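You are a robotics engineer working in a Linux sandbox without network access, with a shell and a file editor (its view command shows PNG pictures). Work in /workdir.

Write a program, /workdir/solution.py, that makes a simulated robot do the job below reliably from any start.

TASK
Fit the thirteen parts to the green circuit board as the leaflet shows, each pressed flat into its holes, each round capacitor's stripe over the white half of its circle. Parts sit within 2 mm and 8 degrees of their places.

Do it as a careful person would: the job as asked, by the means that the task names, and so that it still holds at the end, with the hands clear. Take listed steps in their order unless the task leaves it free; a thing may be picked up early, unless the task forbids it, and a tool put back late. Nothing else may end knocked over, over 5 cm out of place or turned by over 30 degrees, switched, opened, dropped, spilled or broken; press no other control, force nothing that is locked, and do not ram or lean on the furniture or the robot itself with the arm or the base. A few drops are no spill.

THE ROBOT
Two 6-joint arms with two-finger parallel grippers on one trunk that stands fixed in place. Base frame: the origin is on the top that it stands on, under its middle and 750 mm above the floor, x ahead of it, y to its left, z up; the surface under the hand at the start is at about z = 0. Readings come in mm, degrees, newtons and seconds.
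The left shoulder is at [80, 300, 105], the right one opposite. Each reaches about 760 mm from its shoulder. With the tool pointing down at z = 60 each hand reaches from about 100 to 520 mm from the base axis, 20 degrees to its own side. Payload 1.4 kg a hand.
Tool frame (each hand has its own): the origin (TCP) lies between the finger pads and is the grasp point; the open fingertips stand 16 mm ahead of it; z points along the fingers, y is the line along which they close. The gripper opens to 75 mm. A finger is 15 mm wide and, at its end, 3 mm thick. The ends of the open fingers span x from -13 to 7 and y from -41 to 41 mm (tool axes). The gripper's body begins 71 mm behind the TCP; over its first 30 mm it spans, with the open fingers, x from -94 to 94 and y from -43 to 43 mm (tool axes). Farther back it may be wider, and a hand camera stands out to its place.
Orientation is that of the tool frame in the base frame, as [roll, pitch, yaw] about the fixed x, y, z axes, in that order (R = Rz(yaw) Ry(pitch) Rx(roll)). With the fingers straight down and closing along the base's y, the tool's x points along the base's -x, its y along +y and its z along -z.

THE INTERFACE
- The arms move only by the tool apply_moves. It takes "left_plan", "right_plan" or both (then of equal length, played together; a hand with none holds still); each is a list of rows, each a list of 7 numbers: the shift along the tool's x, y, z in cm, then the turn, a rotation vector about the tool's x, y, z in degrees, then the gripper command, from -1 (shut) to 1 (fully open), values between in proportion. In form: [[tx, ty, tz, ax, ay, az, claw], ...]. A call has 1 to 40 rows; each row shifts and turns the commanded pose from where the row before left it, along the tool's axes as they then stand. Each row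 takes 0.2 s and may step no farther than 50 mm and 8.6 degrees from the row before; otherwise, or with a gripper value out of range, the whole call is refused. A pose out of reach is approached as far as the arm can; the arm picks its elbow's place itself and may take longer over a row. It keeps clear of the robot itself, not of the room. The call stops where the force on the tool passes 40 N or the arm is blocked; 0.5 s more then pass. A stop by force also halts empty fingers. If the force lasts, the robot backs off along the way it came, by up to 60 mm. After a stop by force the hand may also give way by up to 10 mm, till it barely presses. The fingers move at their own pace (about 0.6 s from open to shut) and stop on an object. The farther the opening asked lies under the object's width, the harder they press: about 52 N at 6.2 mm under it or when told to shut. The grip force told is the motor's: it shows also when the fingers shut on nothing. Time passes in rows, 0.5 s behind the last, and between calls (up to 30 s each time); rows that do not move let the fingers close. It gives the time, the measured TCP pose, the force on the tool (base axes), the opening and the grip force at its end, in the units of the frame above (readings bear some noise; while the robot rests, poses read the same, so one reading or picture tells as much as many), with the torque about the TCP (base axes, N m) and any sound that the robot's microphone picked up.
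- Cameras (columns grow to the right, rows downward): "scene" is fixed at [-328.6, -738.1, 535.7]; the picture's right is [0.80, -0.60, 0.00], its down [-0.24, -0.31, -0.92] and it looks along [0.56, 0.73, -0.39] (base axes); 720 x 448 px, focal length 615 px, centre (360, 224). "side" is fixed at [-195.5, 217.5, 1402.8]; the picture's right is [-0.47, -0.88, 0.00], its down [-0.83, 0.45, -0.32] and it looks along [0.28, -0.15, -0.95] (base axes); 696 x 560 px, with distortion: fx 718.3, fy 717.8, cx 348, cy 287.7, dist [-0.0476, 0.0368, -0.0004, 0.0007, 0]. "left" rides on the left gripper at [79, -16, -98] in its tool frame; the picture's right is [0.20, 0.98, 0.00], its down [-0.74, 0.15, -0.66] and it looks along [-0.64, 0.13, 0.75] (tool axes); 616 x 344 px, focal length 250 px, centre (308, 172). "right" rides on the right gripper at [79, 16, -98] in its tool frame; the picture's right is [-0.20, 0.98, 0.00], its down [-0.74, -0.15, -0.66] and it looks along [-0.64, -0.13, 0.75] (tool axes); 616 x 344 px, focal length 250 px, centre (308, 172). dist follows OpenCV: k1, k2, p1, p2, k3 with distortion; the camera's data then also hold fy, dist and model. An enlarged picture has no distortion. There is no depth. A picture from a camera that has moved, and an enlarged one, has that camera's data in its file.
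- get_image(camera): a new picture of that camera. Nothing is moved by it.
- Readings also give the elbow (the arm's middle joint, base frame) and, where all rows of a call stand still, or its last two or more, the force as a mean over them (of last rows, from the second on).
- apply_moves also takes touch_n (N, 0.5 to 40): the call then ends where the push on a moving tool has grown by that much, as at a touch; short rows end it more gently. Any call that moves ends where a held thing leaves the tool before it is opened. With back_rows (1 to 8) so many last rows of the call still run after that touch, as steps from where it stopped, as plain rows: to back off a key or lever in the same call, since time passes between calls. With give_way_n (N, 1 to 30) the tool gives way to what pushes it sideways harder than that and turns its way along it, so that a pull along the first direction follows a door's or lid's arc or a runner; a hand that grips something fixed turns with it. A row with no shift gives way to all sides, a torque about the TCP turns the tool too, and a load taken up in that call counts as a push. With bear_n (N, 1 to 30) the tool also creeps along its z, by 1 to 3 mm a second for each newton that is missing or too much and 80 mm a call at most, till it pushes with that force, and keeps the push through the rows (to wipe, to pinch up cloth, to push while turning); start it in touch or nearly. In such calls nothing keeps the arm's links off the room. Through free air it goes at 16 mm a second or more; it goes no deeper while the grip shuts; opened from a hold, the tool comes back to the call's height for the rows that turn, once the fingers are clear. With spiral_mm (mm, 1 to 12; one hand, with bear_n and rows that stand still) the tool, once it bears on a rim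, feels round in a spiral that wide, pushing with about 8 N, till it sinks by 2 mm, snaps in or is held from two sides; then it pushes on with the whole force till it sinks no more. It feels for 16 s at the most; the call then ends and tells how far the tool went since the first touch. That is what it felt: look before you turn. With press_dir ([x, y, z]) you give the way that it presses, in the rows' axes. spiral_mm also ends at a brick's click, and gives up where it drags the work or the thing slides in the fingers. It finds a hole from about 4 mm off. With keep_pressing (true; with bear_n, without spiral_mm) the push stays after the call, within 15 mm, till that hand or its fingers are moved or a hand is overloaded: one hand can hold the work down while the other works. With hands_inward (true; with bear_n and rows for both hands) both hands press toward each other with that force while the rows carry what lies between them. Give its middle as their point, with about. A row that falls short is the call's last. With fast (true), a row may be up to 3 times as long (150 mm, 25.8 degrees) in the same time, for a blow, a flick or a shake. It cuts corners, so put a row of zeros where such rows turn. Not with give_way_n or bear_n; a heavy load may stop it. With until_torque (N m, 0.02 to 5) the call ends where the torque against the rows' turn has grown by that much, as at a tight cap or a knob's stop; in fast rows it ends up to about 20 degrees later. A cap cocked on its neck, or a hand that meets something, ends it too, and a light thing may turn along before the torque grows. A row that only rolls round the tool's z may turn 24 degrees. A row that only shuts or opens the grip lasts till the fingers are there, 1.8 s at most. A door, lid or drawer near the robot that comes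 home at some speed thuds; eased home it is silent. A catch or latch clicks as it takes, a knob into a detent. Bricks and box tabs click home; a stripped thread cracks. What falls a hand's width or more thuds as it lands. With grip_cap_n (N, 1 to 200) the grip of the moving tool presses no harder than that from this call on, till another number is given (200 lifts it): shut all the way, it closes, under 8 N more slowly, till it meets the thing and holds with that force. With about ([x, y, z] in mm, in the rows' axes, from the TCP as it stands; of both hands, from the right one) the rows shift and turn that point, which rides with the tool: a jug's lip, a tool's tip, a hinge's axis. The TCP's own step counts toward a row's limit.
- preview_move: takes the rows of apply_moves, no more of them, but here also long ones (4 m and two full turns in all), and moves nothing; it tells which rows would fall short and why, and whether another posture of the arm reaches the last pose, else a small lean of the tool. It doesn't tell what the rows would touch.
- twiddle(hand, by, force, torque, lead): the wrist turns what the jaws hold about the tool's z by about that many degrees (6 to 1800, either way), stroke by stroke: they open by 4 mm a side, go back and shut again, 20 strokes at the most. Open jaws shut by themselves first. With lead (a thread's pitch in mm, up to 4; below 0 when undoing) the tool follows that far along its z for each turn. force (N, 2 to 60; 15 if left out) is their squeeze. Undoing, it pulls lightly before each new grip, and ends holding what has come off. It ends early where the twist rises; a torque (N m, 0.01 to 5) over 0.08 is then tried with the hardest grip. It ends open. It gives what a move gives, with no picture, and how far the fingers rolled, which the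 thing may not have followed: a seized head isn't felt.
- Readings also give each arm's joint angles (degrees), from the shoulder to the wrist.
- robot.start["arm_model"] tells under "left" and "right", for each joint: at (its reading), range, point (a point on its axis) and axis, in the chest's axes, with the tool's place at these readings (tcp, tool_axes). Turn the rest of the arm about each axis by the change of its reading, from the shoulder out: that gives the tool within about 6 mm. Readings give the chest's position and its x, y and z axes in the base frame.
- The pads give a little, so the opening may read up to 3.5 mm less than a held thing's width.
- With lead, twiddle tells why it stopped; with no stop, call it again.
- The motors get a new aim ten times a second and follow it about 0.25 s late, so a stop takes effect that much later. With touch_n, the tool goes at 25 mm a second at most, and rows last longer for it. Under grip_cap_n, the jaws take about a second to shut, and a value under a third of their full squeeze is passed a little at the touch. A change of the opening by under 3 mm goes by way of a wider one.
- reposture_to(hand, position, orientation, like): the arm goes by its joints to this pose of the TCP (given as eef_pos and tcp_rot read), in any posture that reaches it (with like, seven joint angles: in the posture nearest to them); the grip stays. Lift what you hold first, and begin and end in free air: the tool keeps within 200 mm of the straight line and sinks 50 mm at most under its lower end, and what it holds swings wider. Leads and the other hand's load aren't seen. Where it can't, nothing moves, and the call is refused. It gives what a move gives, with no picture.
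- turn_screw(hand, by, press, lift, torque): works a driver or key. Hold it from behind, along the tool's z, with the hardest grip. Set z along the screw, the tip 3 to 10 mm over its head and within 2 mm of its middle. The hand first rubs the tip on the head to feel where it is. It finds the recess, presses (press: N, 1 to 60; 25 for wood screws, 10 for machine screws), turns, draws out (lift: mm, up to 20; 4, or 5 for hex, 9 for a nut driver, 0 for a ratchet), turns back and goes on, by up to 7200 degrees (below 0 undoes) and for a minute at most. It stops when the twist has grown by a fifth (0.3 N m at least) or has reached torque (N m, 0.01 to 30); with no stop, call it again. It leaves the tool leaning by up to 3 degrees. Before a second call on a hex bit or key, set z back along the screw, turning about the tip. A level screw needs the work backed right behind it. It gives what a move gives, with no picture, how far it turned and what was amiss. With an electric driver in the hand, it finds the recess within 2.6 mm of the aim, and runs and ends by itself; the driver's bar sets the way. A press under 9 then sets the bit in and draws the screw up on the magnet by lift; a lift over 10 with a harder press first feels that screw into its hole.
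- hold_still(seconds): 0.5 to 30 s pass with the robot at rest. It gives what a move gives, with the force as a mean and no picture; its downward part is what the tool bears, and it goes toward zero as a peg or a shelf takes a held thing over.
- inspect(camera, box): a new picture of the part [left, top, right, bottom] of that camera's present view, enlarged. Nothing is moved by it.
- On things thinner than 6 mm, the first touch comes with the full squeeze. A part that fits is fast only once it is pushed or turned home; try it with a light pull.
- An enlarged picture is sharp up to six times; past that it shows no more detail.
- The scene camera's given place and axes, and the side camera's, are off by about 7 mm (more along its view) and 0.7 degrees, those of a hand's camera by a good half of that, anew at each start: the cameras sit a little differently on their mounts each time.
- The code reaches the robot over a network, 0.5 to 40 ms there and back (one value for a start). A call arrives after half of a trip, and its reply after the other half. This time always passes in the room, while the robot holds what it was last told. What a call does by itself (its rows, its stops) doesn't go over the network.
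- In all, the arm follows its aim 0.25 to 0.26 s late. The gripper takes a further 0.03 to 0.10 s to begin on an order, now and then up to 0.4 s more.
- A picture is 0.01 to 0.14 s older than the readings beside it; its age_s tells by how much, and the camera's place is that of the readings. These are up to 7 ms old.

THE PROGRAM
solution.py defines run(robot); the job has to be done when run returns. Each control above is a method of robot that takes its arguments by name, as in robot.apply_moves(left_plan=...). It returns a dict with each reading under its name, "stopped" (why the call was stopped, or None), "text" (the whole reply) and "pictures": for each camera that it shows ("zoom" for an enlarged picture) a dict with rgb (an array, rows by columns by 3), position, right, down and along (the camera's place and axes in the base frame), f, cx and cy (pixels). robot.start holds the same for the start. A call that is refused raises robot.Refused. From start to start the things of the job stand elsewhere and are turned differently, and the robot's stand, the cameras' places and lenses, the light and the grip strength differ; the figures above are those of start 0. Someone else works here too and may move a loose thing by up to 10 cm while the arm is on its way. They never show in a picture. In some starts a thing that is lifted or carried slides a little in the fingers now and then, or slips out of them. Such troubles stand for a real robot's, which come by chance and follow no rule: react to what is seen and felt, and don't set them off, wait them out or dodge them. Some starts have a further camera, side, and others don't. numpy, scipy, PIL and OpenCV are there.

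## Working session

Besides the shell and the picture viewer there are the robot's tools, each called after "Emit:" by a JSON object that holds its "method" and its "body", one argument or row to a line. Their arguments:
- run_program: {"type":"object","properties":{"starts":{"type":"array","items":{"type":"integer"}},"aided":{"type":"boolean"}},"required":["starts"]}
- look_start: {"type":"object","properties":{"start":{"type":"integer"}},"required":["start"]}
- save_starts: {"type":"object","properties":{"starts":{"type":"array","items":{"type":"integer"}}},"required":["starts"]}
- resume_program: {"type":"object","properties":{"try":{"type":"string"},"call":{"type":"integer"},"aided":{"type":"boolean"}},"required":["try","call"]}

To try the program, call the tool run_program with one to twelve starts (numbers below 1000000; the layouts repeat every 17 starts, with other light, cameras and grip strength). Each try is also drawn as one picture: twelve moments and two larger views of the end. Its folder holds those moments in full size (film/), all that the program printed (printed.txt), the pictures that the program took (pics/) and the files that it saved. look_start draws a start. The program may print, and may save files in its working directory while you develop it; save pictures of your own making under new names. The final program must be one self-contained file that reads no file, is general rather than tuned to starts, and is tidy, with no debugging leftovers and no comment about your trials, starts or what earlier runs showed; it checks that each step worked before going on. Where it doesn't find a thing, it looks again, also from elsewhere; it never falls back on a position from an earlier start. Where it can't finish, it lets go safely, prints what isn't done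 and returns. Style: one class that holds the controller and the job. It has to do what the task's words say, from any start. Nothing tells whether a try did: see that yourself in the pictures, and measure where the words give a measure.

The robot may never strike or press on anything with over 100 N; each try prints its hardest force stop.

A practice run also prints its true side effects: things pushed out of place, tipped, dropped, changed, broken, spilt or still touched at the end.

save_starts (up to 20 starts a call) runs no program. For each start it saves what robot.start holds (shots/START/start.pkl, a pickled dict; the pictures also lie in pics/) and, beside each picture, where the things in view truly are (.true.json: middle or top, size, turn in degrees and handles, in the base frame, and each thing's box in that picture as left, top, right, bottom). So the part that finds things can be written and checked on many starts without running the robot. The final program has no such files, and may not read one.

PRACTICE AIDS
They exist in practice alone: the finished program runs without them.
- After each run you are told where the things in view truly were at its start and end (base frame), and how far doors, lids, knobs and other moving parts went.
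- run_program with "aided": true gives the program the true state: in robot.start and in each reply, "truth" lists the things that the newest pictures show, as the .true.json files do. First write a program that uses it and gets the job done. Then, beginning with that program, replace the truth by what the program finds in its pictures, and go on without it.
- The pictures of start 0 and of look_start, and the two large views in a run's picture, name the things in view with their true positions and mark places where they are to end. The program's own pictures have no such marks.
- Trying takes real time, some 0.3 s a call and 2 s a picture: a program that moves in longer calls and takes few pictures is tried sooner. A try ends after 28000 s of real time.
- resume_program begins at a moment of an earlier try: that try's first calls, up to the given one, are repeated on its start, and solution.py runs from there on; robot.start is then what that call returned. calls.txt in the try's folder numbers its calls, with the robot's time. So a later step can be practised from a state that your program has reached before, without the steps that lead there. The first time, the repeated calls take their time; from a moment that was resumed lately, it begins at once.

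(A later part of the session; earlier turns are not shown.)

```bash
cd /workdir && ls && wc -l src/*.py && cat build.py && cat opt.json && cat ed.py
```

```text
__pycache__
ba0.py
brd0.py
build.py
dev.py
devcal.py
dims.py
ed.py
fing.py
fing2.py
fr.py
ho.py
hyst.py
kfit.py
kfit2.py
kin.py
mont.py
opt.json
optdim.py
pics
por.py
prep8.py
rig.py
runs
sh_log.py
shots
solution.py
src
src_bak_0515
src_bak_run027
start0
t_area.py
t_bo.py
t_board.py
t_body.py
t_body2.py
t_body3.py
t_body4.py
t_body5.py
t_cal.py
t_cal10.py
t_cal11.py
t_cal2.py
t_cal3.py
t_cal4.py
t_cal5.py
t_cal6.py
t_cal7.py
t_cal8.py
t_cal9.py
t_ck.py
t_dk.py
t_dk2.py
t_dr.py
t_e2.py
t_e3.py
t_ex.py
t_fit.py
t_fr.py
t_fr2.py
t_fr3.py
t_fr4.py
t_g1.py
t_g2.py
t_g3.py
t_g4.py
t_g5.py
t_gap.py
t_id.py
t_ins.py
t_ins1.py
t_ins2.py
t_lo.py
t_m2.py
t_m3.py
t_mem.py
t_mv.py
t_ol.py
t_plan.py
t_prof.py
t_q.py
t_ro.py
t_ro2.py
t_ro3.py
t_st.py
t_stat.py
t_sum.py
t_sv.py
t_sv2.py
t_sv3.py
t_sv4.py
t_v.py
t_w.py
t_x1.py
t_x2.py
tmp
truth.py
views.py
vis0.py
x_cal.py
x_dev.py
x_dock.py
x_ins.py
x_prev.py
x_prev2.py
x_pull.py
x_stair.py
x_stiff.py
   191 src/a_geom.py
   104 src/b_shapes.py
   138 src/c_parts.py
   159 src/d_fit.py
   254 src/e_search.py
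   108 src/f_board.py
   137 src/g_space.py
    67 src/h_errors.py
   113 src/i_grasps.py
   125 src/j_bench.py
   356 src/m_control.py
    53 src/n_calibrate.py
   152 src/o_survey.py
   184 src/p_plan.py
   411 src/q_handle.py
   152 src/r_job.py
  2704 total
import glob,sys
s=''.join(open(f).read() for f in sorted(glob.glob('/workdir/src/[a-z]_*.py')))
for f in sys.argv[1:]: s+='\n\n'+open(f).read()
open('/workdir/solution.py','w').write(s);compile(s,'solution.py','exec');print(s.count('\n'),'lines')
{"mode":"BCDE","74":{"mode":"A"},"91":{"mode":"B"},"108":{"mode":"C"},"125":{"mode":"D"},"142":{"mode":"E"},"159":{"mode":"F"}}
def sub(f,a,b):
    s=open('/workdir/src/'+f).read();assert s.count(a)==1,(f,a,s.count(a));open('/workdir/src/'+f,'w').write(s.replace(a,b))
def swap(f,name,new):
    """replace a whole def (method or function) by name"""
    import re
    s=open('/workdir/src/'+f).read();m=re.search(r'^( *)def '+name+r'\(',s,re.M);assert m,(f,name);ind=m[1]
    e=re.compile(r'\n+(?='+' {0,%d}'%len(ind)+r'[^ \n])').search(s,m.end());end=e.start() if e else len(s.rstrip('\n'))
    open('/workdir/src/'+f,'w').write(s[:m.start()]+new.strip('\n')+s[end:])
```

```bash
cd /workdir && cat src/m_control.py
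```

```text
# ---------------------------------------------------------------- the controller and the job

REST = np.array([-55.0, -3.0, 96.0, 74.0, 90.0, 0.0])
SHOULDER = np.array([0.0, 1, 0, 0, 0, 0])
PUSHES = (5.0, 14.0, 23.0)
DETOUR, HOPELESS = 14.0, 24.0
CRUISE = 52.0


class Trouble(Exception):
    """A step did not go as meant."""


class NoWay(Trouble):
    """An arm found no free way, and is where it was."""


class Missing(Trouble):
    """A part does not lie as it was thought to."""


class BoardFitter:
    """The controller of both arms, and the job."""

    def __init__(self, robot):
        self.robot = robot
        self.reply = robot.start
        self.rng = np.random.default_rng(0)
        self.aim = {hand: self.reading(hand) for hand in HANDS}
        self.width = {hand: OPEN for hand in HANDS}
        self.arm = {hand: arm_model(hand, USUAL_ERRORS) for hand in HANDS}
        self.white = {hand: np.ones(3) for hand in HANDS}
        self.held = {hand: None for hand in HANDS}
        self.kinds = {name: build_kind(name) for name in KINDS}
        self.print_model = board_model()
        self.board = None
        self.sightings = []
        self.parts = []
        self.stances = {}
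        self.heard = {"snap": 0, "pop": 0}
        self.calls = {hand: 0 for hand in HANDS}
        self.goals, self.failures = [], []
        self.fixed, self.fixtures, self.oddments = stand_blocks(), [], []
        self.walls = wall_blocks(380, 2000, True) + wall_blocks(385, 2000, False)

    # ------------------------------------------------------------ readings

    def reading(self, hand):
        R = Rotation.from_euler("xyz", self.reply[hand + "_tcp_rot"], degrees=True).as_matrix()
        return pose(R, self.reply[hand + "_eef_pos"])

    def opening(self, hand):
        return float(self.reply[hand + "_gripper_width"])

    def joints(self, hand):
        return inverse(hand, self.reading(hand))[0]

    def aimed_joints(self, hand):
        return inverse(hand, self.aim[hand])[0]

    def joint_errors(self, hand, q, trail=0.0):
        return (error_causes(hand, q, trail) * self.arm[hand].joints).sum(-2)

    def true_joints(self, hand):
        q = self.joints(hand)
        return q + self.joint_errors(hand, q, q - self.aimed_joints(hand))

    def motor_joints(self, hand, q, trail=0.0):
        """The readings at which the joints truly stand at q."""
        return q - self.joint_errors(hand, q - self.arm[hand].joints[0], trail)

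    def tool_at(self, hand, q):
        return self.arm[hand].foot @ forward(hand, q)

    def tool(self, hand):
        """The tool's true pose."""
        return self.tool_at(hand, self.true_joints(hand))

    def solve(self, hand, T):
        """True joint angles for tool poses, and the room that their readings have within the joints' ranges."""
        q, room = inverse(hand, inv(self.arm[hand].foot) @ T)
        motor = q - self.arm[hand].joints[0]
        return q, np.minimum(room + 3, np.minimum(motor - JOINT_LOW, JOINT_HIGH - motor).min(-1))

    # ------------------------------------------------------------ pictures

    def look(self, hand, target=None, span=None):
        """A view from a hand's camera; with a target, enlarged to show so many mm around it from top to bottom."""
        if target is None:
            picture = self.robot.get_image(camera=hand)["pictures"][hand]
        else:
            whole = self.lens(hand, self.tool(hand))
            pixel, depth = project(whole, np.asarray(target, float))
            size = np.array(whole.rgb.shape[1::-1])
            half = size / 2 * np.clip(span * whole.f / depth / size[1], 1 / 6, 1)
            middle = np.clip(pixel + 0.5, half, size - half)
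            picture = self.robot.inspect(camera=hand, box=np.r_[middle - half, middle + half].round(2).tolist())["pictures"]["zoom"]
        axes = rot(rotvec(np.stack([picture[name] for name in ("right", "down", "along")], 1)))
        q = inverse(hand, pose(axes @ camera_mount(hand)[:3, :3].T, self.reply[hand + "_eef_pos"]))[0]
        view = Record(rgb=picture["rgb"], f=picture["f"], centre=np.array([picture["cx"], picture["cy"]]) - 0.5, tones=None,
                      hand=hand, q=q, trail=q - self.aimed_joints(hand), white=self.white[hand], foot=self.arm[hand].foot, doubt=1e-3)
        view.tool = self.tool_at(hand, q + self.joint_errors(hand, q, view.trail))
        view.camera = view.tool @ self.arm[hand].mount
        view.screens = [self.fingers(hand, view.tool), self.fingers(OTHER[hand], self.tool(OTHER[hand]))]
        view.balls = np.r_[self.body(hand)[:LINKS - 2], self.shadow(OTHER[hand], self.true_joints(OTHER[hand]))]
        return view

    def fingers(self, hand, T):
        return T, finger_screen(round(self.opening(hand)))

    def shadow(self, hand, q):
        """Balls that cover an arm but for its fingers."""
        return arm_balls(hand, self.arm[hand].foot, q, hand_balls(hand))

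    def lens(self, hand, T):
        """The frame of a hand camera's whole picture at a tool pose."""
        picture = self.robot.start["pictures"][hand]
        return Record(rgb=picture["rgb"], f=picture["f"], centre=np.array([picture["cx"], picture["cy"]]) - 0.5,
                      camera=T @ self.arm[hand].mount)

    def shown(self, hand, T, points, border=12):
        """Which points a hand's camera shows, clear of its own fingers, from each of many tool poses."""
        view = self.lens(hand, np.eye(4))
        local = carry(inv(T), points)
        pixels, depth = project(view, local)
        shown = in_picture(view, pixels, border) & (depth > 50)
        shown[shown] = ~hidden(finger_screen(round(self.width[hand])), local[shown], view.camera[:3, 3], 3.0)
        return shown

    def viewpoints(self, hand, points, near, far, steep, count=3000, margin=18.0, axes=np.eye(3)):
        """Free postures from which a hand's camera shows most of some points, and the camera's places there.

        It looks from a range of distances, and from a range of angles over the x-y plane of some axes.
        """
        target = np.mean(points, axis=0)
        rise = np.degrees(np.arcsin(self.rng.uniform(*np.sin(np.radians(steep)), count)))
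        around, roll = axis_rot(2, self.rng.uniform(0, 360, (2, count)))
        facing = axes @ around @ axis_rot(1, 90 + rise) @ roll
        askance = rot(self.rng.uniform(-1, 1, (count, 3)) * (20, 25, 0))
        eyes = target - facing[:, :, 2] * self.rng.uniform(near, far, (count, 1))
        T = pose(facing @ askance, eyes) @ inv(self.arm[hand].mount)
        q, room = self.solve(hand, T)
        k = np.flatnonzero(room > 6)
        k = k[self.shown(hand, T[k], points).mean(1) > 0.8]
        k = k[self.height(hand, q[k]) > CRUISE + 5]
        k = k[self.clearance(hand, q[k]) > margin]
        return q[k], eyes[k]

    # ------------------------------------------------------------ room

    def tool_balls(self, hand):
        balls = [finger_balls(self.width[hand]), hand_balls(hand)]
        part = self.held[hand]
        if part:
            balls.append(place_balls(part.grip, part.kind.balls))
        return np.concatenate(balls)

    def body(self, hand, q=None):
        return arm_balls(hand, self.arm[hand].foot, self.true_joints(hand) if q is None else q, self.tool_balls(hand))

    def blocks(self, without=None):
        return self.fixed + self.fixtures + self.walls + self.oddments + [p.block for p in self.parts if p.block and p is not without]

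    @staticmethod
    def room_around(balls, blocks, other):
        """How far an arm's balls stay from blocks, from the arm itself and from other balls."""
        itself = ball_gaps(balls[..., :3, :], balls[..., LINKS:, :]) + 10
        other = other + (np.arange(other.shape[-2]) < LINKS)[:, None] * (0, 0, 0, 20)
        return np.minimum(np.minimum(gaps(balls[..., 3:, :], blocks), itself), ball_gaps(balls, other))

    def guard_room(self, hand, q):
        return guard_gap(self.motor_joints(hand, q))

    def clearance(self, hand, q):
        return np.minimum(self.room_around(self.body(hand, q), self.blocks(), self.body(OTHER[hand])), self.guard_room(hand, q) + 4)

    def height(self, hand, q):
        """How high the lowest point of a hand and its load is."""
        balls = place_balls(self.tool_at(hand, q), self.tool_balls(hand))
        return (balls[..., 2] - balls[..., 3]).min(-1)

    def route(self, hand, start, goal, margin=14.0):
        """Corners of a free path between true joint angles, or None."""
        tests = [(measure, np.minimum(measure(hand, np.array([start, goal])) - 1.5, least), least)
                 for measure, least in ((self.height, CRUISE), (self.clearance, margin))]

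        def free(way):
            path = np.r_[[start], joint_path(hand, [start, *way], 0.4)]
            T = forward(hand, path)
            near = np.stack([distance(T, T[k]) + 2 * angle_between(T, T[k]) for k in (0, -1)], 1)
            return all((measure(hand, path) >= np.minimum((ends + 0.12 * near).min(1), least)).all() for measure, ends, least in tests)

        if free([goal]):
            return [goal]
        ends = forward(hand, np.array([start, goal]))
        for spread in (0.3, 0.6, 1.0, 1.6):
            lifts = self.rng.normal(size=(50, 1, 3)) * 40 + self.rng.normal(size=(50, 2, 3)) * 20 + (-20, 0, 70)
            pairs, room = inverse(hand, pose(None, spread * lifts) @ ends @ shift(0, 0, -30 * spread))
            pairs = pairs[room.min(1) > -60].clip(JOINT_LOW + 6, JOINT_HIGH - 6)
            middles = (start + goal) / 2 + spread * (self.rng.normal(size=(50, 1, 6)) * (12, 15, 15, 25, 20, 25) + (0, -12, 0, -10, 0, 0))
            middles = middles.clip(JOINT_LOW + 6, JOINT_HIGH - 6)
            ways = [*pairs, *middles, *(np.array([a, m[0], b]) for (a, b), m in zip(pairs, middles))]
            for way in sorted(ways, key=lambda way: np.abs(np.diff([start, *way, goal], axis=0)).max(1).sum()):
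                if self.clearance(hand, way).min() > tests[1][1].min() and free([*way, goal]):
                    return [*way, goal]
        return None

    # ------------------------------------------------------------ moves

    def rows(self, hand, aims):
        """The plan that takes a hand's commanded pose through some poses, with its wanted opening or its grip."""
        claw = -1.0 if self.held[hand] else float(np.clip(2 * self.width[hand] / OPEN - 1, -1, 1))
        poses = np.concatenate([[self.aim[hand]], aims])
        steps = untwist(inv(poses[:-1]) @ poses[1:]) / [10, 10, 10, 1, 1, 1]
        return {hand + "_plan": [row + [claw] for row in steps.tolist()]}

    def permitted(self, hand, commands):
        """How many of some closely spaced joint commands the robot's own guard lets pass."""
        picks = np.unique(np.linspace(0, len(commands) - 1, 40).round().astype(int))
        text = self.robot.preview_move(**self.rows(hand, forward(hand, commands[picks])))["text"]
        short = re.search(r"fall short: rows? (\d+)", text)
        return picks[int(short[1]) - 1] if short else len(commands)

    def follow(self, hand, commands):
        """Lead the joints' commands through these values."""
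        aims = forward(hand, joint_path(hand, [self.aimed_joints(hand), *commands]))
        for some in np.split(aims, range(40, len(aims), 40)):
            self.reply = self.robot.apply_moves(**self.rows(hand, some))
            self.aim[hand] = some[-1]
            self.calls[hand] += 1
            for sound in self.heard:
                self.heard[sound] += sound in str(self.reply.get("heard"))
            if self.reply["stopped"] or "out of reach" in self.reply["text"]:
                reason = "was stopped" if self.reply["stopped"] else "fell short"
                self.aim[hand] = self.reading(hand)
                self.resume(hand)
                self.check_hold(hand)
                raise Trouble(f"the {hand} arm {reason}")

    def resume(self, hand, after=0):
        """Set the commanded pose anew, to where the tool is: it drifts over many calls, and is unknown after a stop."""
        if self.calls[hand] >= after:
            with suppress(self.robot.Refused):
                T = self.reading(hand)
                self.reply = self.robot.reposture_to(hand=hand, position=list(self.reply[hand + "_eef_pos"]),
                                                     orientation=list(self.reply[hand + "_tcp_rot"]),
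                                                     like=list(self.reply[hand + "_joint angles"]))
                self.aim[hand], self.calls[hand] = T, 0

    def set_fingers(self, hand, width):
        self.width[hand] = min(width, OPEN)
        self.follow(hand, [self.aimed_joints(hand)] * 2)

    def travel(self, hand, goal, onward=()):
        """Go through free air to true joint angles, provided that the arm may go on from there to some tool poses."""
        self.resume(hand, after=10)
        self.arm[hand] = arm_model(hand, self.arm[hand].errors)
        start = self.true_joints(hand)
        for margin in (14.0, 26.0, 40.0):
            way = self.route(hand, start, goal, margin)
            if way is None:
                break
            way = np.array([start, *way])
            leads = np.clip(np.diff(way, axis=0), -1, 1) * friction_lag(hand, way[1:])
            path = joint_path(hand, [self.aimed_joints(hand), *(self.motor_joints(hand, way[1:], -leads) + leads)])
            further = [self.motor_joints(hand, self.solve(hand, T)[0]) for T in onward]
            whole = np.r_[path, joint_path(hand, [path[-1], path[-1], *further])]
            passed = self.permitted(hand, whole)
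            if passed == len(whole):
                return self.run_along(hand, np.r_[[self.aimed_joints(hand)], path])
            if passed >= len(path) - 1:
                break
        raise NoWay(f"no free way for the {hand} arm")

    def run_along(self, hand, path):
        """Follow a path of joint commands and ease in at its end; if something is in the way, go back."""
        try:
            self.follow(hand, np.r_[path[1:-1], path[-2] + (path[-1] - path[-2]) * np.array([[0.7], [0.93], [1.0]])])
        except Missing:
            raise
        except Trouble as trouble:
            reached = np.argmin(np.abs(path - self.joints(hand)).max(1))
            self.follow(hand, path[:max(reached, 1)][::-1])
            self.resume(hand)
            raise NoWay(trouble) from None

    def approach(self, hand, hover, T):
        """Travel to a hover from which the tool is to go on to T. Should the step fail, such poses are avoided."""
        self.goals.append((hand, T))
        self.travel(hand, self.solve(hand, hover)[0], [T])

    def tour(self, hand, postures):
        """Go to each of some postures that has a free way, the nearest first, and yield there."""
        todo = list(postures)
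        if todo:
            self.rest(OTHER[hand])
        while todo:
            try:
                self.travel(hand, todo.pop(np.argmin(np.abs(todo - self.true_joints(hand)).max(1))))
            except NoWay:
                continue
            yield

    def is_out(self, hand):
        return np.abs(self.true_joints(hand) - REST).max() > 6

    def rest(self, hand):
        if self.is_out(hand):
            self.travel(hand, REST)

    def straight(self, hand, T, stride):
        """Commands that take the tool straight to a true pose, each joint's leading by its friction."""
        start = self.tool(hand)
        count = int(max(distance(start, T), 2 * angle_between(start, T)) / stride) + 2
        q, room = self.solve(hand, blend(start, T, np.sin(np.pi / 2 * np.linspace(0, 1, count + 1)[1:] ** 1.2)))
        if room.min() < -2:
            raise Trouble(f"the {hand} arm can't reach that far")
        lead = np.clip((q[-1] - self.true_joints(hand)) / 0.3, -1, 1) * friction_lag(hand, q[-1])
        return self.motor_joints(hand, np.r_[q, q[-1:]], -lead) + lead

    def glide(self, hand, T, stride=10.0, bias=0.0):
        self.follow(hand, self.straight(hand, T, stride) + bias)

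    def lift_for(self, hand, T):
        """The shortest way up from a tool pose, past the fingers' sides, that leaves them well clear of all things."""
        lifts = unit(UP - T[:3, 1] * T[2, 1]) * np.arange(16, 70, 3)[:, None]
        hovers = pose(None, lifts) @ T
        clear = np.minimum(skin_gaps(hovers, self.width[hand], self.blocks()), 11)
        return lifts[np.argmax(clear + 3 * np.minimum(self.solve(hand, hovers)[1] - 2, 0))]

    def hover_for(self, hand, T, back):
        """A pose, back from T by a vector and a little askew, from which every joint has some way to go to T."""
        hovers = shift(back) @ T @ twist(self.rng.uniform(-1, 1, (200, 6)) * (1.0, 1.0, 1.0, 3.0, 3.0, 3.0))
        q, room = self.solve(hand, hovers)
        way = np.abs(q - self.solve(hand, T)[0]) / (0.7, 1.5, 1.5, 1.5, 1.5, 1.5)
        return hovers[np.argmax(np.minimum(way, 1.2).min(1) + 0.1 * np.minimum(way, 1).sum(1) + np.minimum(room - 3, 0))]

    def joint_miss(self, hand, T):
        return np.clip(self.solve(hand, T)[0] - self.true_joints(hand), -1.2, 1.2)

    def dock(self, hand, hover, T, tolerance):
        """Come by a hover to a pose, anew until the fingertips lie within a tolerance along the tool's axes."""
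        bias = 0.0
        for attempt in range(5):
            self.glide(hand, hover)
            self.glide(hand, T, 6.0, bias)
            miss = carry(inv(T) @ self.tool(hand), [[0, 0, TIP]])[0] - (0, 0, TIP)
            if (np.abs(miss) < np.multiply(tolerance, 1 + 0.3 * attempt)).all():
                return
            if np.linalg.norm(miss) > 7 - attempt:
                break
            bias = np.clip(bias + 0.7 * self.joint_miss(hand, T), -1.5, 1.5)
        self.glide(hand, hover)
        raise Trouble(f"the {hand} fingers did not get to their place")
```

```bash
cd /workdir && cat src/q_handle.py
```

```text
    # ------------------------------------------------------------ watching a part

    def view_of(self, hand, part, P, margin=12.0):
        model = part.kind.model
        return self.look(hand, carry(P, [model.middle])[0], 2 * (model.radius + margin))

    def regard(self, hand, part, P, covariance, search):
        """A part's pose as a hand's camera shows it, some mm at most from where it should be."""
        view = self.screen(self.view_of(hand, part, P, 8 + search), part, fixtures=True)
        fit = follow_part(part.kind, view, P, covariance, search)
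        if not convincing(fit):
            raise Missing(f"the {part.kind.name} is not where it was")
        return fit.pose

    def regard_held(self, hand, part, depth=0.2, view=None):
        """Find how a part lies in the fingers. Its distance from the camera is known to a depth already."""
        kind = part.kind
        view = view or self.view_of(hand, part, self.tool(hand) @ part.grip)
        P = view.tool @ squared(kind, part.grip)
        ray = unit(carry(P, [kind.model.middle])[0] - view.camera[:3, 3])
        fits = []
        for loose in (1.0, 3.5):
            covariance = doubts(view.tool, np.full(3, 2.0 * loose), (1.5, 5 * loose, 1.5))
            covariance[:3, :3] += (depth ** 2 - 4) * loose ** 2 * np.outer(ray, ray)
            covariance[3:, 3:] += 50 * kind.round * np.outer(P[:3, 2], P[:3, 2])
            fits.append(follow_part(kind, view, P, covariance, 3 * loose))
            if convincing(fits[0], 0.62):
                break
        fit = best_fit(fits)
        if not convincing(fit):
            raise Trouble(f"the {kind.name} doesn't show in the {hand} hand")
        found = fit.pose @ unrolled(kind, fit.pose, P) if part.shown else fit.pose
        part.grip = inv(view.tool) @ found
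        return found

    def register(self, view, hiding=(), slid=np.zeros(3)):
        """Set a close view right by the board's print, and with it its arm's pose until that travels on.

        The print may also seem to have slid by some vector.
        """
        seen, fits = screened(self.screen(view), hiding), []
        guesses = [self.board] + [shift(slid) @ self.board] * bool(slid.any())
        for stages, guess in product((WIDE, FAR + WIDE), guesses):
            prior = belief(guess, doubts(guess, (2.5, 2.5, 2.5), (0.3, 0.3, 0.4)))
            fits += filter(None, [refine(self.print_model, guess, [seen], stages + FINE, prior)])
            if fits and fits[-1].support > 0.6:
                break
        fit = max(fits, key=lambda fit: fit.support, default=None)
        if not fit or fit.support < 0.45 or fit.length < 40:
            raise Trouble("the board's print doesn't show")
        self.arm[view.hand].foot, view.tool, view.camera = self.board @ inv(fit.pose) @ np.array([view.foot, view.tool, view.camera])
        view.doubt = 0.12
        view.screens = [self.fingers(view.hand, view.tool), *view.screens[1:]]
        return fit

    def regard_site(self, hand, part, site, pushing=False):
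        """See a held part and the board at once, with the other hand's camera too if that watches: the part's pose and the eye's."""
        model, foot = part.kind.model, self.arm[hand].foot
        view = self.look(hand, carry(self.tool(hand) @ part.grip, [[0, 0, 4]])[0], 95)
        P = self.regard_held(hand, part, view=self.screen(view))
        self.register(view, [(P, model.body)], (P - site.seat)[:3, 3] * (pushing, pushing, 0))
        site.crossed = False
        with suppress(Trouble):
            if site.watched:
                self.regard_across(part, view)
                site.crossed = True
        if pushing:
            self.arm[hand].foot = foot
        return view.tool @ part.grip, view.camera

    def regard_across(self, part, own):
        """Find, by the other hand's camera, how far a held part is from the camera that took a registered view of it."""
        kind, P = part.kind, own.tool @ part.grip
        middle = carry(P, [kind.model.middle])[0]
        side = self.look(OTHER[own.hand], middle - 8 * UP, 105)
        self.register(side, [(P, kind.model.body)])
        views = [self.screen(own), self.screen(side)]
        ray = unit(middle - own.camera[:3, 3])
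        covariance = doubts(P, (0.3, 0.3, 0.3), (1.2, 1.2, 1.2 + 5 * kind.round))
        covariance[:3, :3] += 9 * np.outer(ray, ray)
        first = follow_part(kind, views[1], P, covariance, 5)
        fit = convincing(first, 0.4) and refine(kind.model, first.pose, views, FINE, belief(P, covariance))
        if not fit:
            raise Trouble(f"the {kind.name} doesn't show from the side")
        part.grip = inv(own.tool) @ fit.pose @ unrolled(kind, fit.pose, P)

    def lookouts(self, hand, part, seat, count=70):
        """Postures from which the other hand's camera tells best how far from this hand's camera a part at its seat is."""
        other, model, T = OTHER[hand], part.kind.model, seat @ inv(part.grip)
        middle = carry(seat, [model.middle])[0]
        ray = unit(middle - (T @ self.arm[hand].mount)[:3, 3])
        self.width[other] = OPEN
        q, eyes = self.viewpoints(other, corners(25, 25, 10) + middle, 150, 620, (24, 75), 60000, 28.0)
        near = ramp(np.linalg.norm(eyes - middle, axis=1), 800, 230)
        chosen = np.argsort(-near * np.linalg.norm(np.cross(unit(eyes - middle), ray), axis=1) * self.rng.uniform(0.5, 1, len(q)))[:count]
        view = Record(balls=self.shadow(hand, self.solve(hand, T)[0]))
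        view.screens = [self.fingers(hand, T)] + [(p.pose, p.kind.model.body) for p in self.parts if p.fitted]
        lines = carry(self.board, self.print_model.edges[::4, :3])
        lines, worth = lines[np.linalg.norm(lines - middle, axis=1) < 80], []
        for eye in eyes[chosen]:
            view.camera = shift(eye)
            points, along, weight = seen_edges(model, carry(inv(seat), [eye])[0])
            points = carry(seat, points)
            telling = weight * (unit(np.cross(along @ seat[:3, :3].T, points - eye)) @ ray) ** 2 @ unscreened(view, points)
            worth.append(np.tanh(telling / 30) * np.tanh(unscreened(view, lines).sum() * unit(eye - middle)[2] / 50))
        return q[chosen], unit(eyes[chosen] - middle), near[chosen] * worth

    def post_watcher(self, hand, part, site):
        """Bring the other hand's camera to where it shows a held part over its seat, if that can be done."""
        q, outlooks, worth = self.lookouts(hand, part, site.seat)
        for _ in range(min(4, len(q))):
            k = np.argmax(worth)
            worth *= 1 - 0.7 * ramp(outlooks @ outlooks[k], 0.93, 0.99)
            with suppress(NoWay):
                self.travel(OTHER[hand], q[k])
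                site.watched = True
                self.regard_site(hand, part, site)
                if site.crossed:
                    return

    def present(self, hand, part):
        """Show a held part's pins to the other hand's camera, to learn how it is turned."""
        kind, other = part.kind, OTHER[hand]
        self.rest(other)
        T, q = self.middle_stances(hand)
        P = T @ part.grip
        away = (P[:, :3, 2] * unit((BASE_X + 60, SIDE[other] * BASE_Y, 330) - P[:, :3, 3])).sum(1)
        k = np.argmin(4 * away + np.abs(q - self.true_joints(hand)).max(1) / 100 + np.abs(P[:, 2, 3] - 150) / 150 + self.ill_fame(hand, T))
        self.goals.append((hand, T[k]))
        self.travel(hand, q[k])
        views = [self.view_of(hand, part, self.tool(hand) @ part.grip)]
        P = self.regard_held(hand, part, view=views[0])
        self.width[other] = OPEN
        q, eyes = self.viewpoints(other, carry(P, kind.tips), 150, 260, (30, 60), 12000, axes=P[:3, :3] @ TOOL_DOWN)
        if not len(q):
            raise NoWay(f"the {other} camera can't get at the {kind.name}")
        self.travel(other, q[np.argmin(np.linalg.norm(eyes - P[:3, 3], axis=1) + np.abs(q - REST).max(1))])
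        views.append(self.view_of(other, part, P, 18))
        views[1].doubt = 2.5
        maps = [cue_maps(view, carry(P, [kind.model.middle])[0], kind.model.radius + 10) for view in views]
        fit = find_pose(kind, views, maps, [P])
        if fit and kind.round:
            fit = settle_roll(kind, fit, views, maps)
        if not convincing(fit):
            raise Trouble(f"the {kind.name} doesn't show to the {other} camera")
        part.grip = part.grip @ shift(kind.centre) @ pose((inv(P) @ fit.pose)[:3, :3]) @ shift(-kind.centre)
        part.shown = True

    # ------------------------------------------------------------ taking and letting go

    def lay(self, part, P):
        part.pose, part.block = P, part_block(part.kind, P)

    def holder(self, part):
        return next((hand for hand in HANDS if self.held[hand] is part), None)

    def is_between_fingers(self, hand, kind, grip):
        return abs(self.opening(hand) + 1.2 - grasp_width(kind, inv(grip))) < 3.6

    def check_hold(self, hand):
        """Note where a part has left the fingers, if it has."""
        part = self.held[hand]
        if part and not self.is_between_fingers(hand, part.kind, part.grip):
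            self.held[hand] = None
            if not self.holder(part):
                self.lay(part, self.tool(hand) @ part.grip)
                part.sure = False
            self.set_fingers(hand, self.width[hand] + 6)
            raise Trouble(f"the {part.kind.name} has left the {hand} fingers")

    def grasp(self, hand, part, P):
        """Shut the fingers on a part that is at P."""
        grip, width = squared(part.kind, inv(self.tool(hand)) @ P), self.width[hand]
        try:
            self.set_fingers(hand, 0.0)
            if not self.is_between_fingers(hand, part.kind, grip):
                raise Missing(f"the {hand} fingers missed the {part.kind.name}")
        except Trouble:
            self.set_fingers(hand, width)
            raise
        self.held[hand], self.width[hand] = part, self.opening(hand)
        part.grip, part.block, part.shown, part.strikes = grip, None, False, 0

    def let_go(self, hand, extra):
        """Stop pushing, and open the fingers by so much more than the held part's width."""
        self.follow(hand, [self.joints(hand)])
        self.held[hand] = None
        self.set_fingers(hand, self.width[hand] + 1.2 + extra)

    def rise(self, hand, height):
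        """Go straight up, or as much that way as the arm can."""
        T = self.tool(hand)
        inward = unit(((BASE_X, SIDE[hand] * BASE_Y, 0) - T[:3, 3]) * (1, 1, 0))
        goals = pose(None, [share * height * (UP + slant * inward) for slant in (0, 0.3, -0.3, 0.8) for share in (1, 0.7)]) @ T
        self.glide(hand, goals[np.argmax(np.minimum(self.solve(hand, goals)[1], 0))], 9.0)

    def pick(self, part, plan):
        hand, kind = plan.hand, part.kind
        self.rest(OTHER[hand])
        self.width[hand] = plan.opening
        T = part.pose @ plan.grasp
        back = self.lift_for(hand, T)
        self.approach(hand, self.hover_for(hand, T, back), T)
        covariance = doubts(np.eye(4), (3, 3, 1), (2, 2, 4))
        covariance[3:, 3:] += 100 * kind.round * np.outer(part.pose[:3, 2], part.pose[:3, 2])
        P = self.regard(hand, part, part.pose, covariance, 8)
        T = P @ unrolled(kind, P, part.pose) @ plan.grasp
        self.lay(part, P)
        self.dock(hand, self.hover_for(hand, T, back), T, (2.0, 1.3, 1.2))
        self.grasp(hand, part, P)
        part.handovers = 0
        for height in (30, 55):
            self.rise(hand, height)
            self.check_hold(hand)
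            if distance(self.tool(hand), T) > 10:
                return self.regard_held(hand, part, 1.2)
        self.let_go(hand, 7)
        self.lay(part, P)
        raise Missing(f"the {kind.name} is stuck")

    def drag(self, part, plan):
        """Shove a part along the bench; stop where it catches on something."""
        hand, dip = plan.hand, shift(0, 0, -plan.dip)
        self.rest(OTHER[hand])
        self.width[hand] = 0.0
        hover = self.hover_for(hand, plan.start, self.lift_for(hand, plan.start))
        self.approach(hand, hover, plan.start)
        self.failures.append((hand, plan.start))
        self.dock(hand, hover, plan.start, (2.5, 2.5, 2.0))
        part.sure = False
        self.glide(hand, dip @ plan.start)
        for T in blend(plan.start, plan.end, np.linspace(0, 1, int(distance(plan.start, plan.end) / 20) + 2)[1:]):
            self.glide(hand, dip @ T, 4.0)
            if distance(self.tool(hand), T) > 12:
                break
        self.lay(part, shift(plan.step + (self.tool(hand) - plan.end)[:3, 3] * (1, 1, 0)) @ part.pose)
        self.glide(hand, shift(4 * UP - 4 * unit(plan.step)) @ self.tool(hand))
        self.rise(hand, 40)

    def hand_over(self, giver, part, plan):
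        taker, kind = OTHER[giver], part.kind
        self.rest(taker)
        grip = part.grip
        self.goals.append((giver, self.tool_at(giver, plan.joints)))
        self.travel(giver, plan.joints)
        P = self.regard_held(giver, part)
        if distance(grip, part.grip) > 1.5 or angle_between(grip, part.grip) > 12:
            return
        self.width[taker] = float(grasp_width(kind, plan.taken)) + 12
        self.approach(taker, P @ plan.taken @ shift(0, 0, -48), P @ plan.taken)
        covariance = doubts(np.eye(4), (2.5, 2.5, 2.5), (1.5, 1.5, 1.5))
        seen = self.regard(taker, part, P, covariance, 9)
        self.glide(taker, seen @ unrolled(kind, seen, P) @ plan.taken @ shift(0, 0, -22))
        seen = self.regard(taker, part, P, covariance, 9)
        T = seen @ unrolled(kind, seen, P) @ plan.taken
        self.dock(taker, self.hover_for(taker, T, -16 * T[:3, 2]), T, (1.2, 1.2, 1.2))
        self.grasp(taker, part, seen)
        self.let_go(giver, 12)
        self.glide(taker, self.tool(taker) @ shift(0, 0, -45), 8.0)
        part.handovers += 1
        self.check_hold(taker)
        self.regard_held(taker, part, 1.2)

    def put_down(self, hand, part, count=3000):
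        """Lay a held part on a free spot of the bench, as near to a resting pose as the grip allows."""
        kind = part.kind
        spots = self.rng.uniform((100, -450, 0), (420, 450, 0), (count, 3))
        R = axis_rot(2, self.rng.uniform(0, 360, count)) @ TOOL_DOWN @ axis_rot(1, self.rng.uniform(-40, 40, count))
        T = pose(R, spots - R @ carry(part.grip, [kind.centre])[0])
        part_low = carry(T @ part.grip, np.r_[kind.body, kind.tips])[..., 2].min(1)
        low = np.minimum(part_low, carry(T, finger_skin(round(self.width[hand]))[:, :3])[..., 2].min(1) - 1)
        T[:, 2, 3] -= low
        P = T @ part.grip
        tilt = np.degrees(np.arccos(np.clip(P[:, 2, :3] @ kind.rests[:, 2, :3].T, -1, 1))).min(1)
        cost = self.spot_cost(part, spots) + tilt / 10 + (part_low - low) / 4 + np.abs(spots[:, 1]) / 120
        cost += self.pose_cost(hand, part, shift(0, 0, 3) @ T, np.full(count, self.width[hand] + 12))
        cost[floor_heights(self.fixtures, spots) > 0] = np.inf
        k = np.argmin(cost)
        if not np.isfinite(cost[k]):
            raise Trouble(f"no free spot for the {kind.name}")
        self.rest(OTHER[hand])
        self.approach(hand, shift(0, 0, 35) @ T[k], T[k])
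        self.glide(hand, shift(0, 0, -2) @ T[k], 6.0)
        self.let_go(hand, 12)
        self.lay(part, P[k])
        part.sure = False
        self.rise(hand, 45)

    # ------------------------------------------------------------ fitting a held part

    def landing(self, hand, part, seat, q):
        """How far the shoulder must turn from true joint angles to lower the pins to the board, the pace of that, and their miss."""
        def tips(q):
            return carry(inv(seat) @ self.tool_at(hand, q) @ part.grip, part.kind.tips)

        sink = (tips(q) - tips(q + SHOULDER))[:, 2].mean()
        way = tips(q)[:, 2].min() / sink
        return Record(way=way, sink=sink, miss=np.linalg.norm((tips(q + SHOULDER * way) - part.kind.tips)[:, :2], axis=1).max())

    def line_up(self, hand, part, site, doubt):
        """Poise the pins so that the shoulder alone can lower them into their holes.

        Joints stick and slip on small moves, so the hand comes in anew until it lands well. Gives the shoulder's way to go.
        """
        seat, askew = site.seat @ doubt, None
        for attempt in range(14):
            q = self.solve(hand, seat @ shift(0, 0, PIN_LENGTH) @ inv(part.grip))[0]
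            poised = self.tool_at(hand, q - SHOULDER * 4.5 / self.landing(hand, part, seat, q).sink)
            askew = inv(poised) @ self.hover_for(hand, poised, 9 * UP) if askew is None else askew
            self.glide(hand, poised @ askew)
            self.glide(hand, poised, 5.0, site.bias)
            tolerance = 0.45 + 0.05 * attempt
            site.bias = np.clip(site.bias + max(0.7 - 0.1 * attempt, 0.35) * self.joint_miss(hand, poised), -1.5, 1.5)
            if self.landing(hand, part, seat, self.true_joints(hand)).miss < tolerance + 0.15:
                self.regard_site(hand, part, site)
            landing = self.landing(hand, part, seat, self.true_joints(hand))
            if landing.miss < tolerance + 0.1:
                break
        return landing.way + 2.0 / landing.sink

    def press(self, hand, part, seat, force):
        """Lead the joints so that they push a held part down with a force once it is at its seat."""
        q = self.solve(hand, seat @ inv(part.grip))[0]
        lead = push_leads(hand, q, part.grip[:3, 3], -force * UP)
        goal = self.motor_joints(hand, q, -lead) + lead
        self.follow(hand, np.linspace(self.aimed_joints(hand), goal, 5)[[1, 2, 3, 4, 4]])

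    def push_home(self, hand, part, site, snaps):
        """Press harder and harder while the pins are seen to go in; True if the part snaps home or looks it."""
        for force in PUSHES:
            self.press(hand, part, site.seat, force)
            if self.heard["snap"] > snaps:
                if force > PUSHES[0]:
                    return True
                continue
            P, eye = self.regard_site(hand, part, site, True)
            state = seating(part.kind, site.seat, P, eye, 0.3 if site.crossed else 3.0)
            if not (state.entered if force == PUSHES[0] else state.deep):
                return False
        return state.home

    def insert(self, hand, part):
        kind = part.kind
        slot = part.slot @ kind.symmetries[np.argmin(self.slot_costs(hand, part, inv(part.grip)[None]))]
        site = Record(seat=self.board @ slot, watched=False, crossed=False, bias=np.zeros(6))
        self.rest(OTHER[hand])
        self.approach(hand, shift(0, 0, 45) @ site.seat @ inv(part.grip), site.seat @ inv(part.grip))
        self.regard_site(hand, part, site)
        for attempt in range(8):
            self.resume(hand, after=40)
            self.glide(hand, shift(0, 0, 16) @ site.seat @ inv(part.grip), 7.0)
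            self.check_hold(hand)
            self.regard_site(hand, part, site)
            if not site.crossed and attempt % 3 == 0:
                self.post_watcher(hand, part, site)
            way = self.line_up(hand, part, site, shift(*self.rng.normal(size=2) * (0.35 if site.crossed else 0.8) * (attempt > 2), 0))
            start, snaps = self.aimed_joints(hand), self.heard["snap"]
            way += (self.joints(hand) - start + friction_lag(hand, start)) @ SHOULDER
            self.follow(hand, start + SHOULDER * np.linspace(0, way, 5)[1:, None])
            if self.push_home(hand, part, site, snaps):
                return self.release(hand, part, slot, self.heard["snap"] > snaps)
            self.follow(hand, [self.joints(hand)])
            self.rise(hand, 14)
        self.rise(hand, 25)
        part.shown = False
        raise Trouble(f"the {kind.name} did not go into its holes")

    def release(self, hand, part, slot, snapped):
        """Let go of a part that sits in its holes, and get clear of it."""
        T, width = self.tool(hand), self.width[hand] + 6
        spare = skin_gaps(T[None], width, [p.block for p in self.parts if p.block])[0]
        self.let_go(hand, 5 + np.clip(2 * (spare - 2), 0, 6))
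        self.lay(part, self.board @ slot)
        part.seat, part.snapped, part.fitted, part.sure = slot, snapped, True, False
        self.goals = []
        self.rise(hand, 12 + carry(part.pose, part.kind.body)[:, 2].max() - carry(T, [[0, 0, TIP]])[0, 2])

    def measure(self, part):
        """How a part stands against its place on the board, as seen from two sides; None if it doesn't show there."""
        kind, seat = part.kind, self.board @ part.seat
        middle = carry(seat, [kind.model.middle])[0]
        views = self.two_views(middle, 100)
        for view in views:
            self.register(view)
        views = [self.screen(view, part) for view in views]
        maps = [cue_maps(view, middle, kind.model.radius + 8) for view in views]
        prior, slides = belief(seat, doubts(seat, (2, 2, 3), (5, 5, 8))), np.zeros((len(views), 2))
        fit = best_fit(polish(kind.model, seat @ shift(0, 0, lift), views, maps, stages + FINE, prior, slides)
                       for lift, stages in ((0, FINE[:1]), (0, WIDE), (PIN_LENGTH, WIDE)))
        if fit and kind.striped:
            fit = settle_roll(kind, fit, views, maps)
        if not convincing(fit):
            return None
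        return inv(seat) @ fit.pose @ (np.eye(4) if kind.striped else unrolled(kind, fit.pose, seat))

    def verify(self, part):
        """Count a part as loose again unless one of two looks shows it flat and straight in its place."""
        findings = []
        for _ in range(2):
            found = self.measure(part)
            if found is not None:
                findings.append(found)
                if sits_well(found):
                    part.sure = True
                    return
        part.sure = bool(findings) or part.snapped
        if findings or not part.snapped:
            part.fitted = False
            self.lay(part, self.board @ part.seat @ findings[-1] if findings else part.pose)
            raise Trouble(f"the {part.kind.name} doesn't sit well")
```

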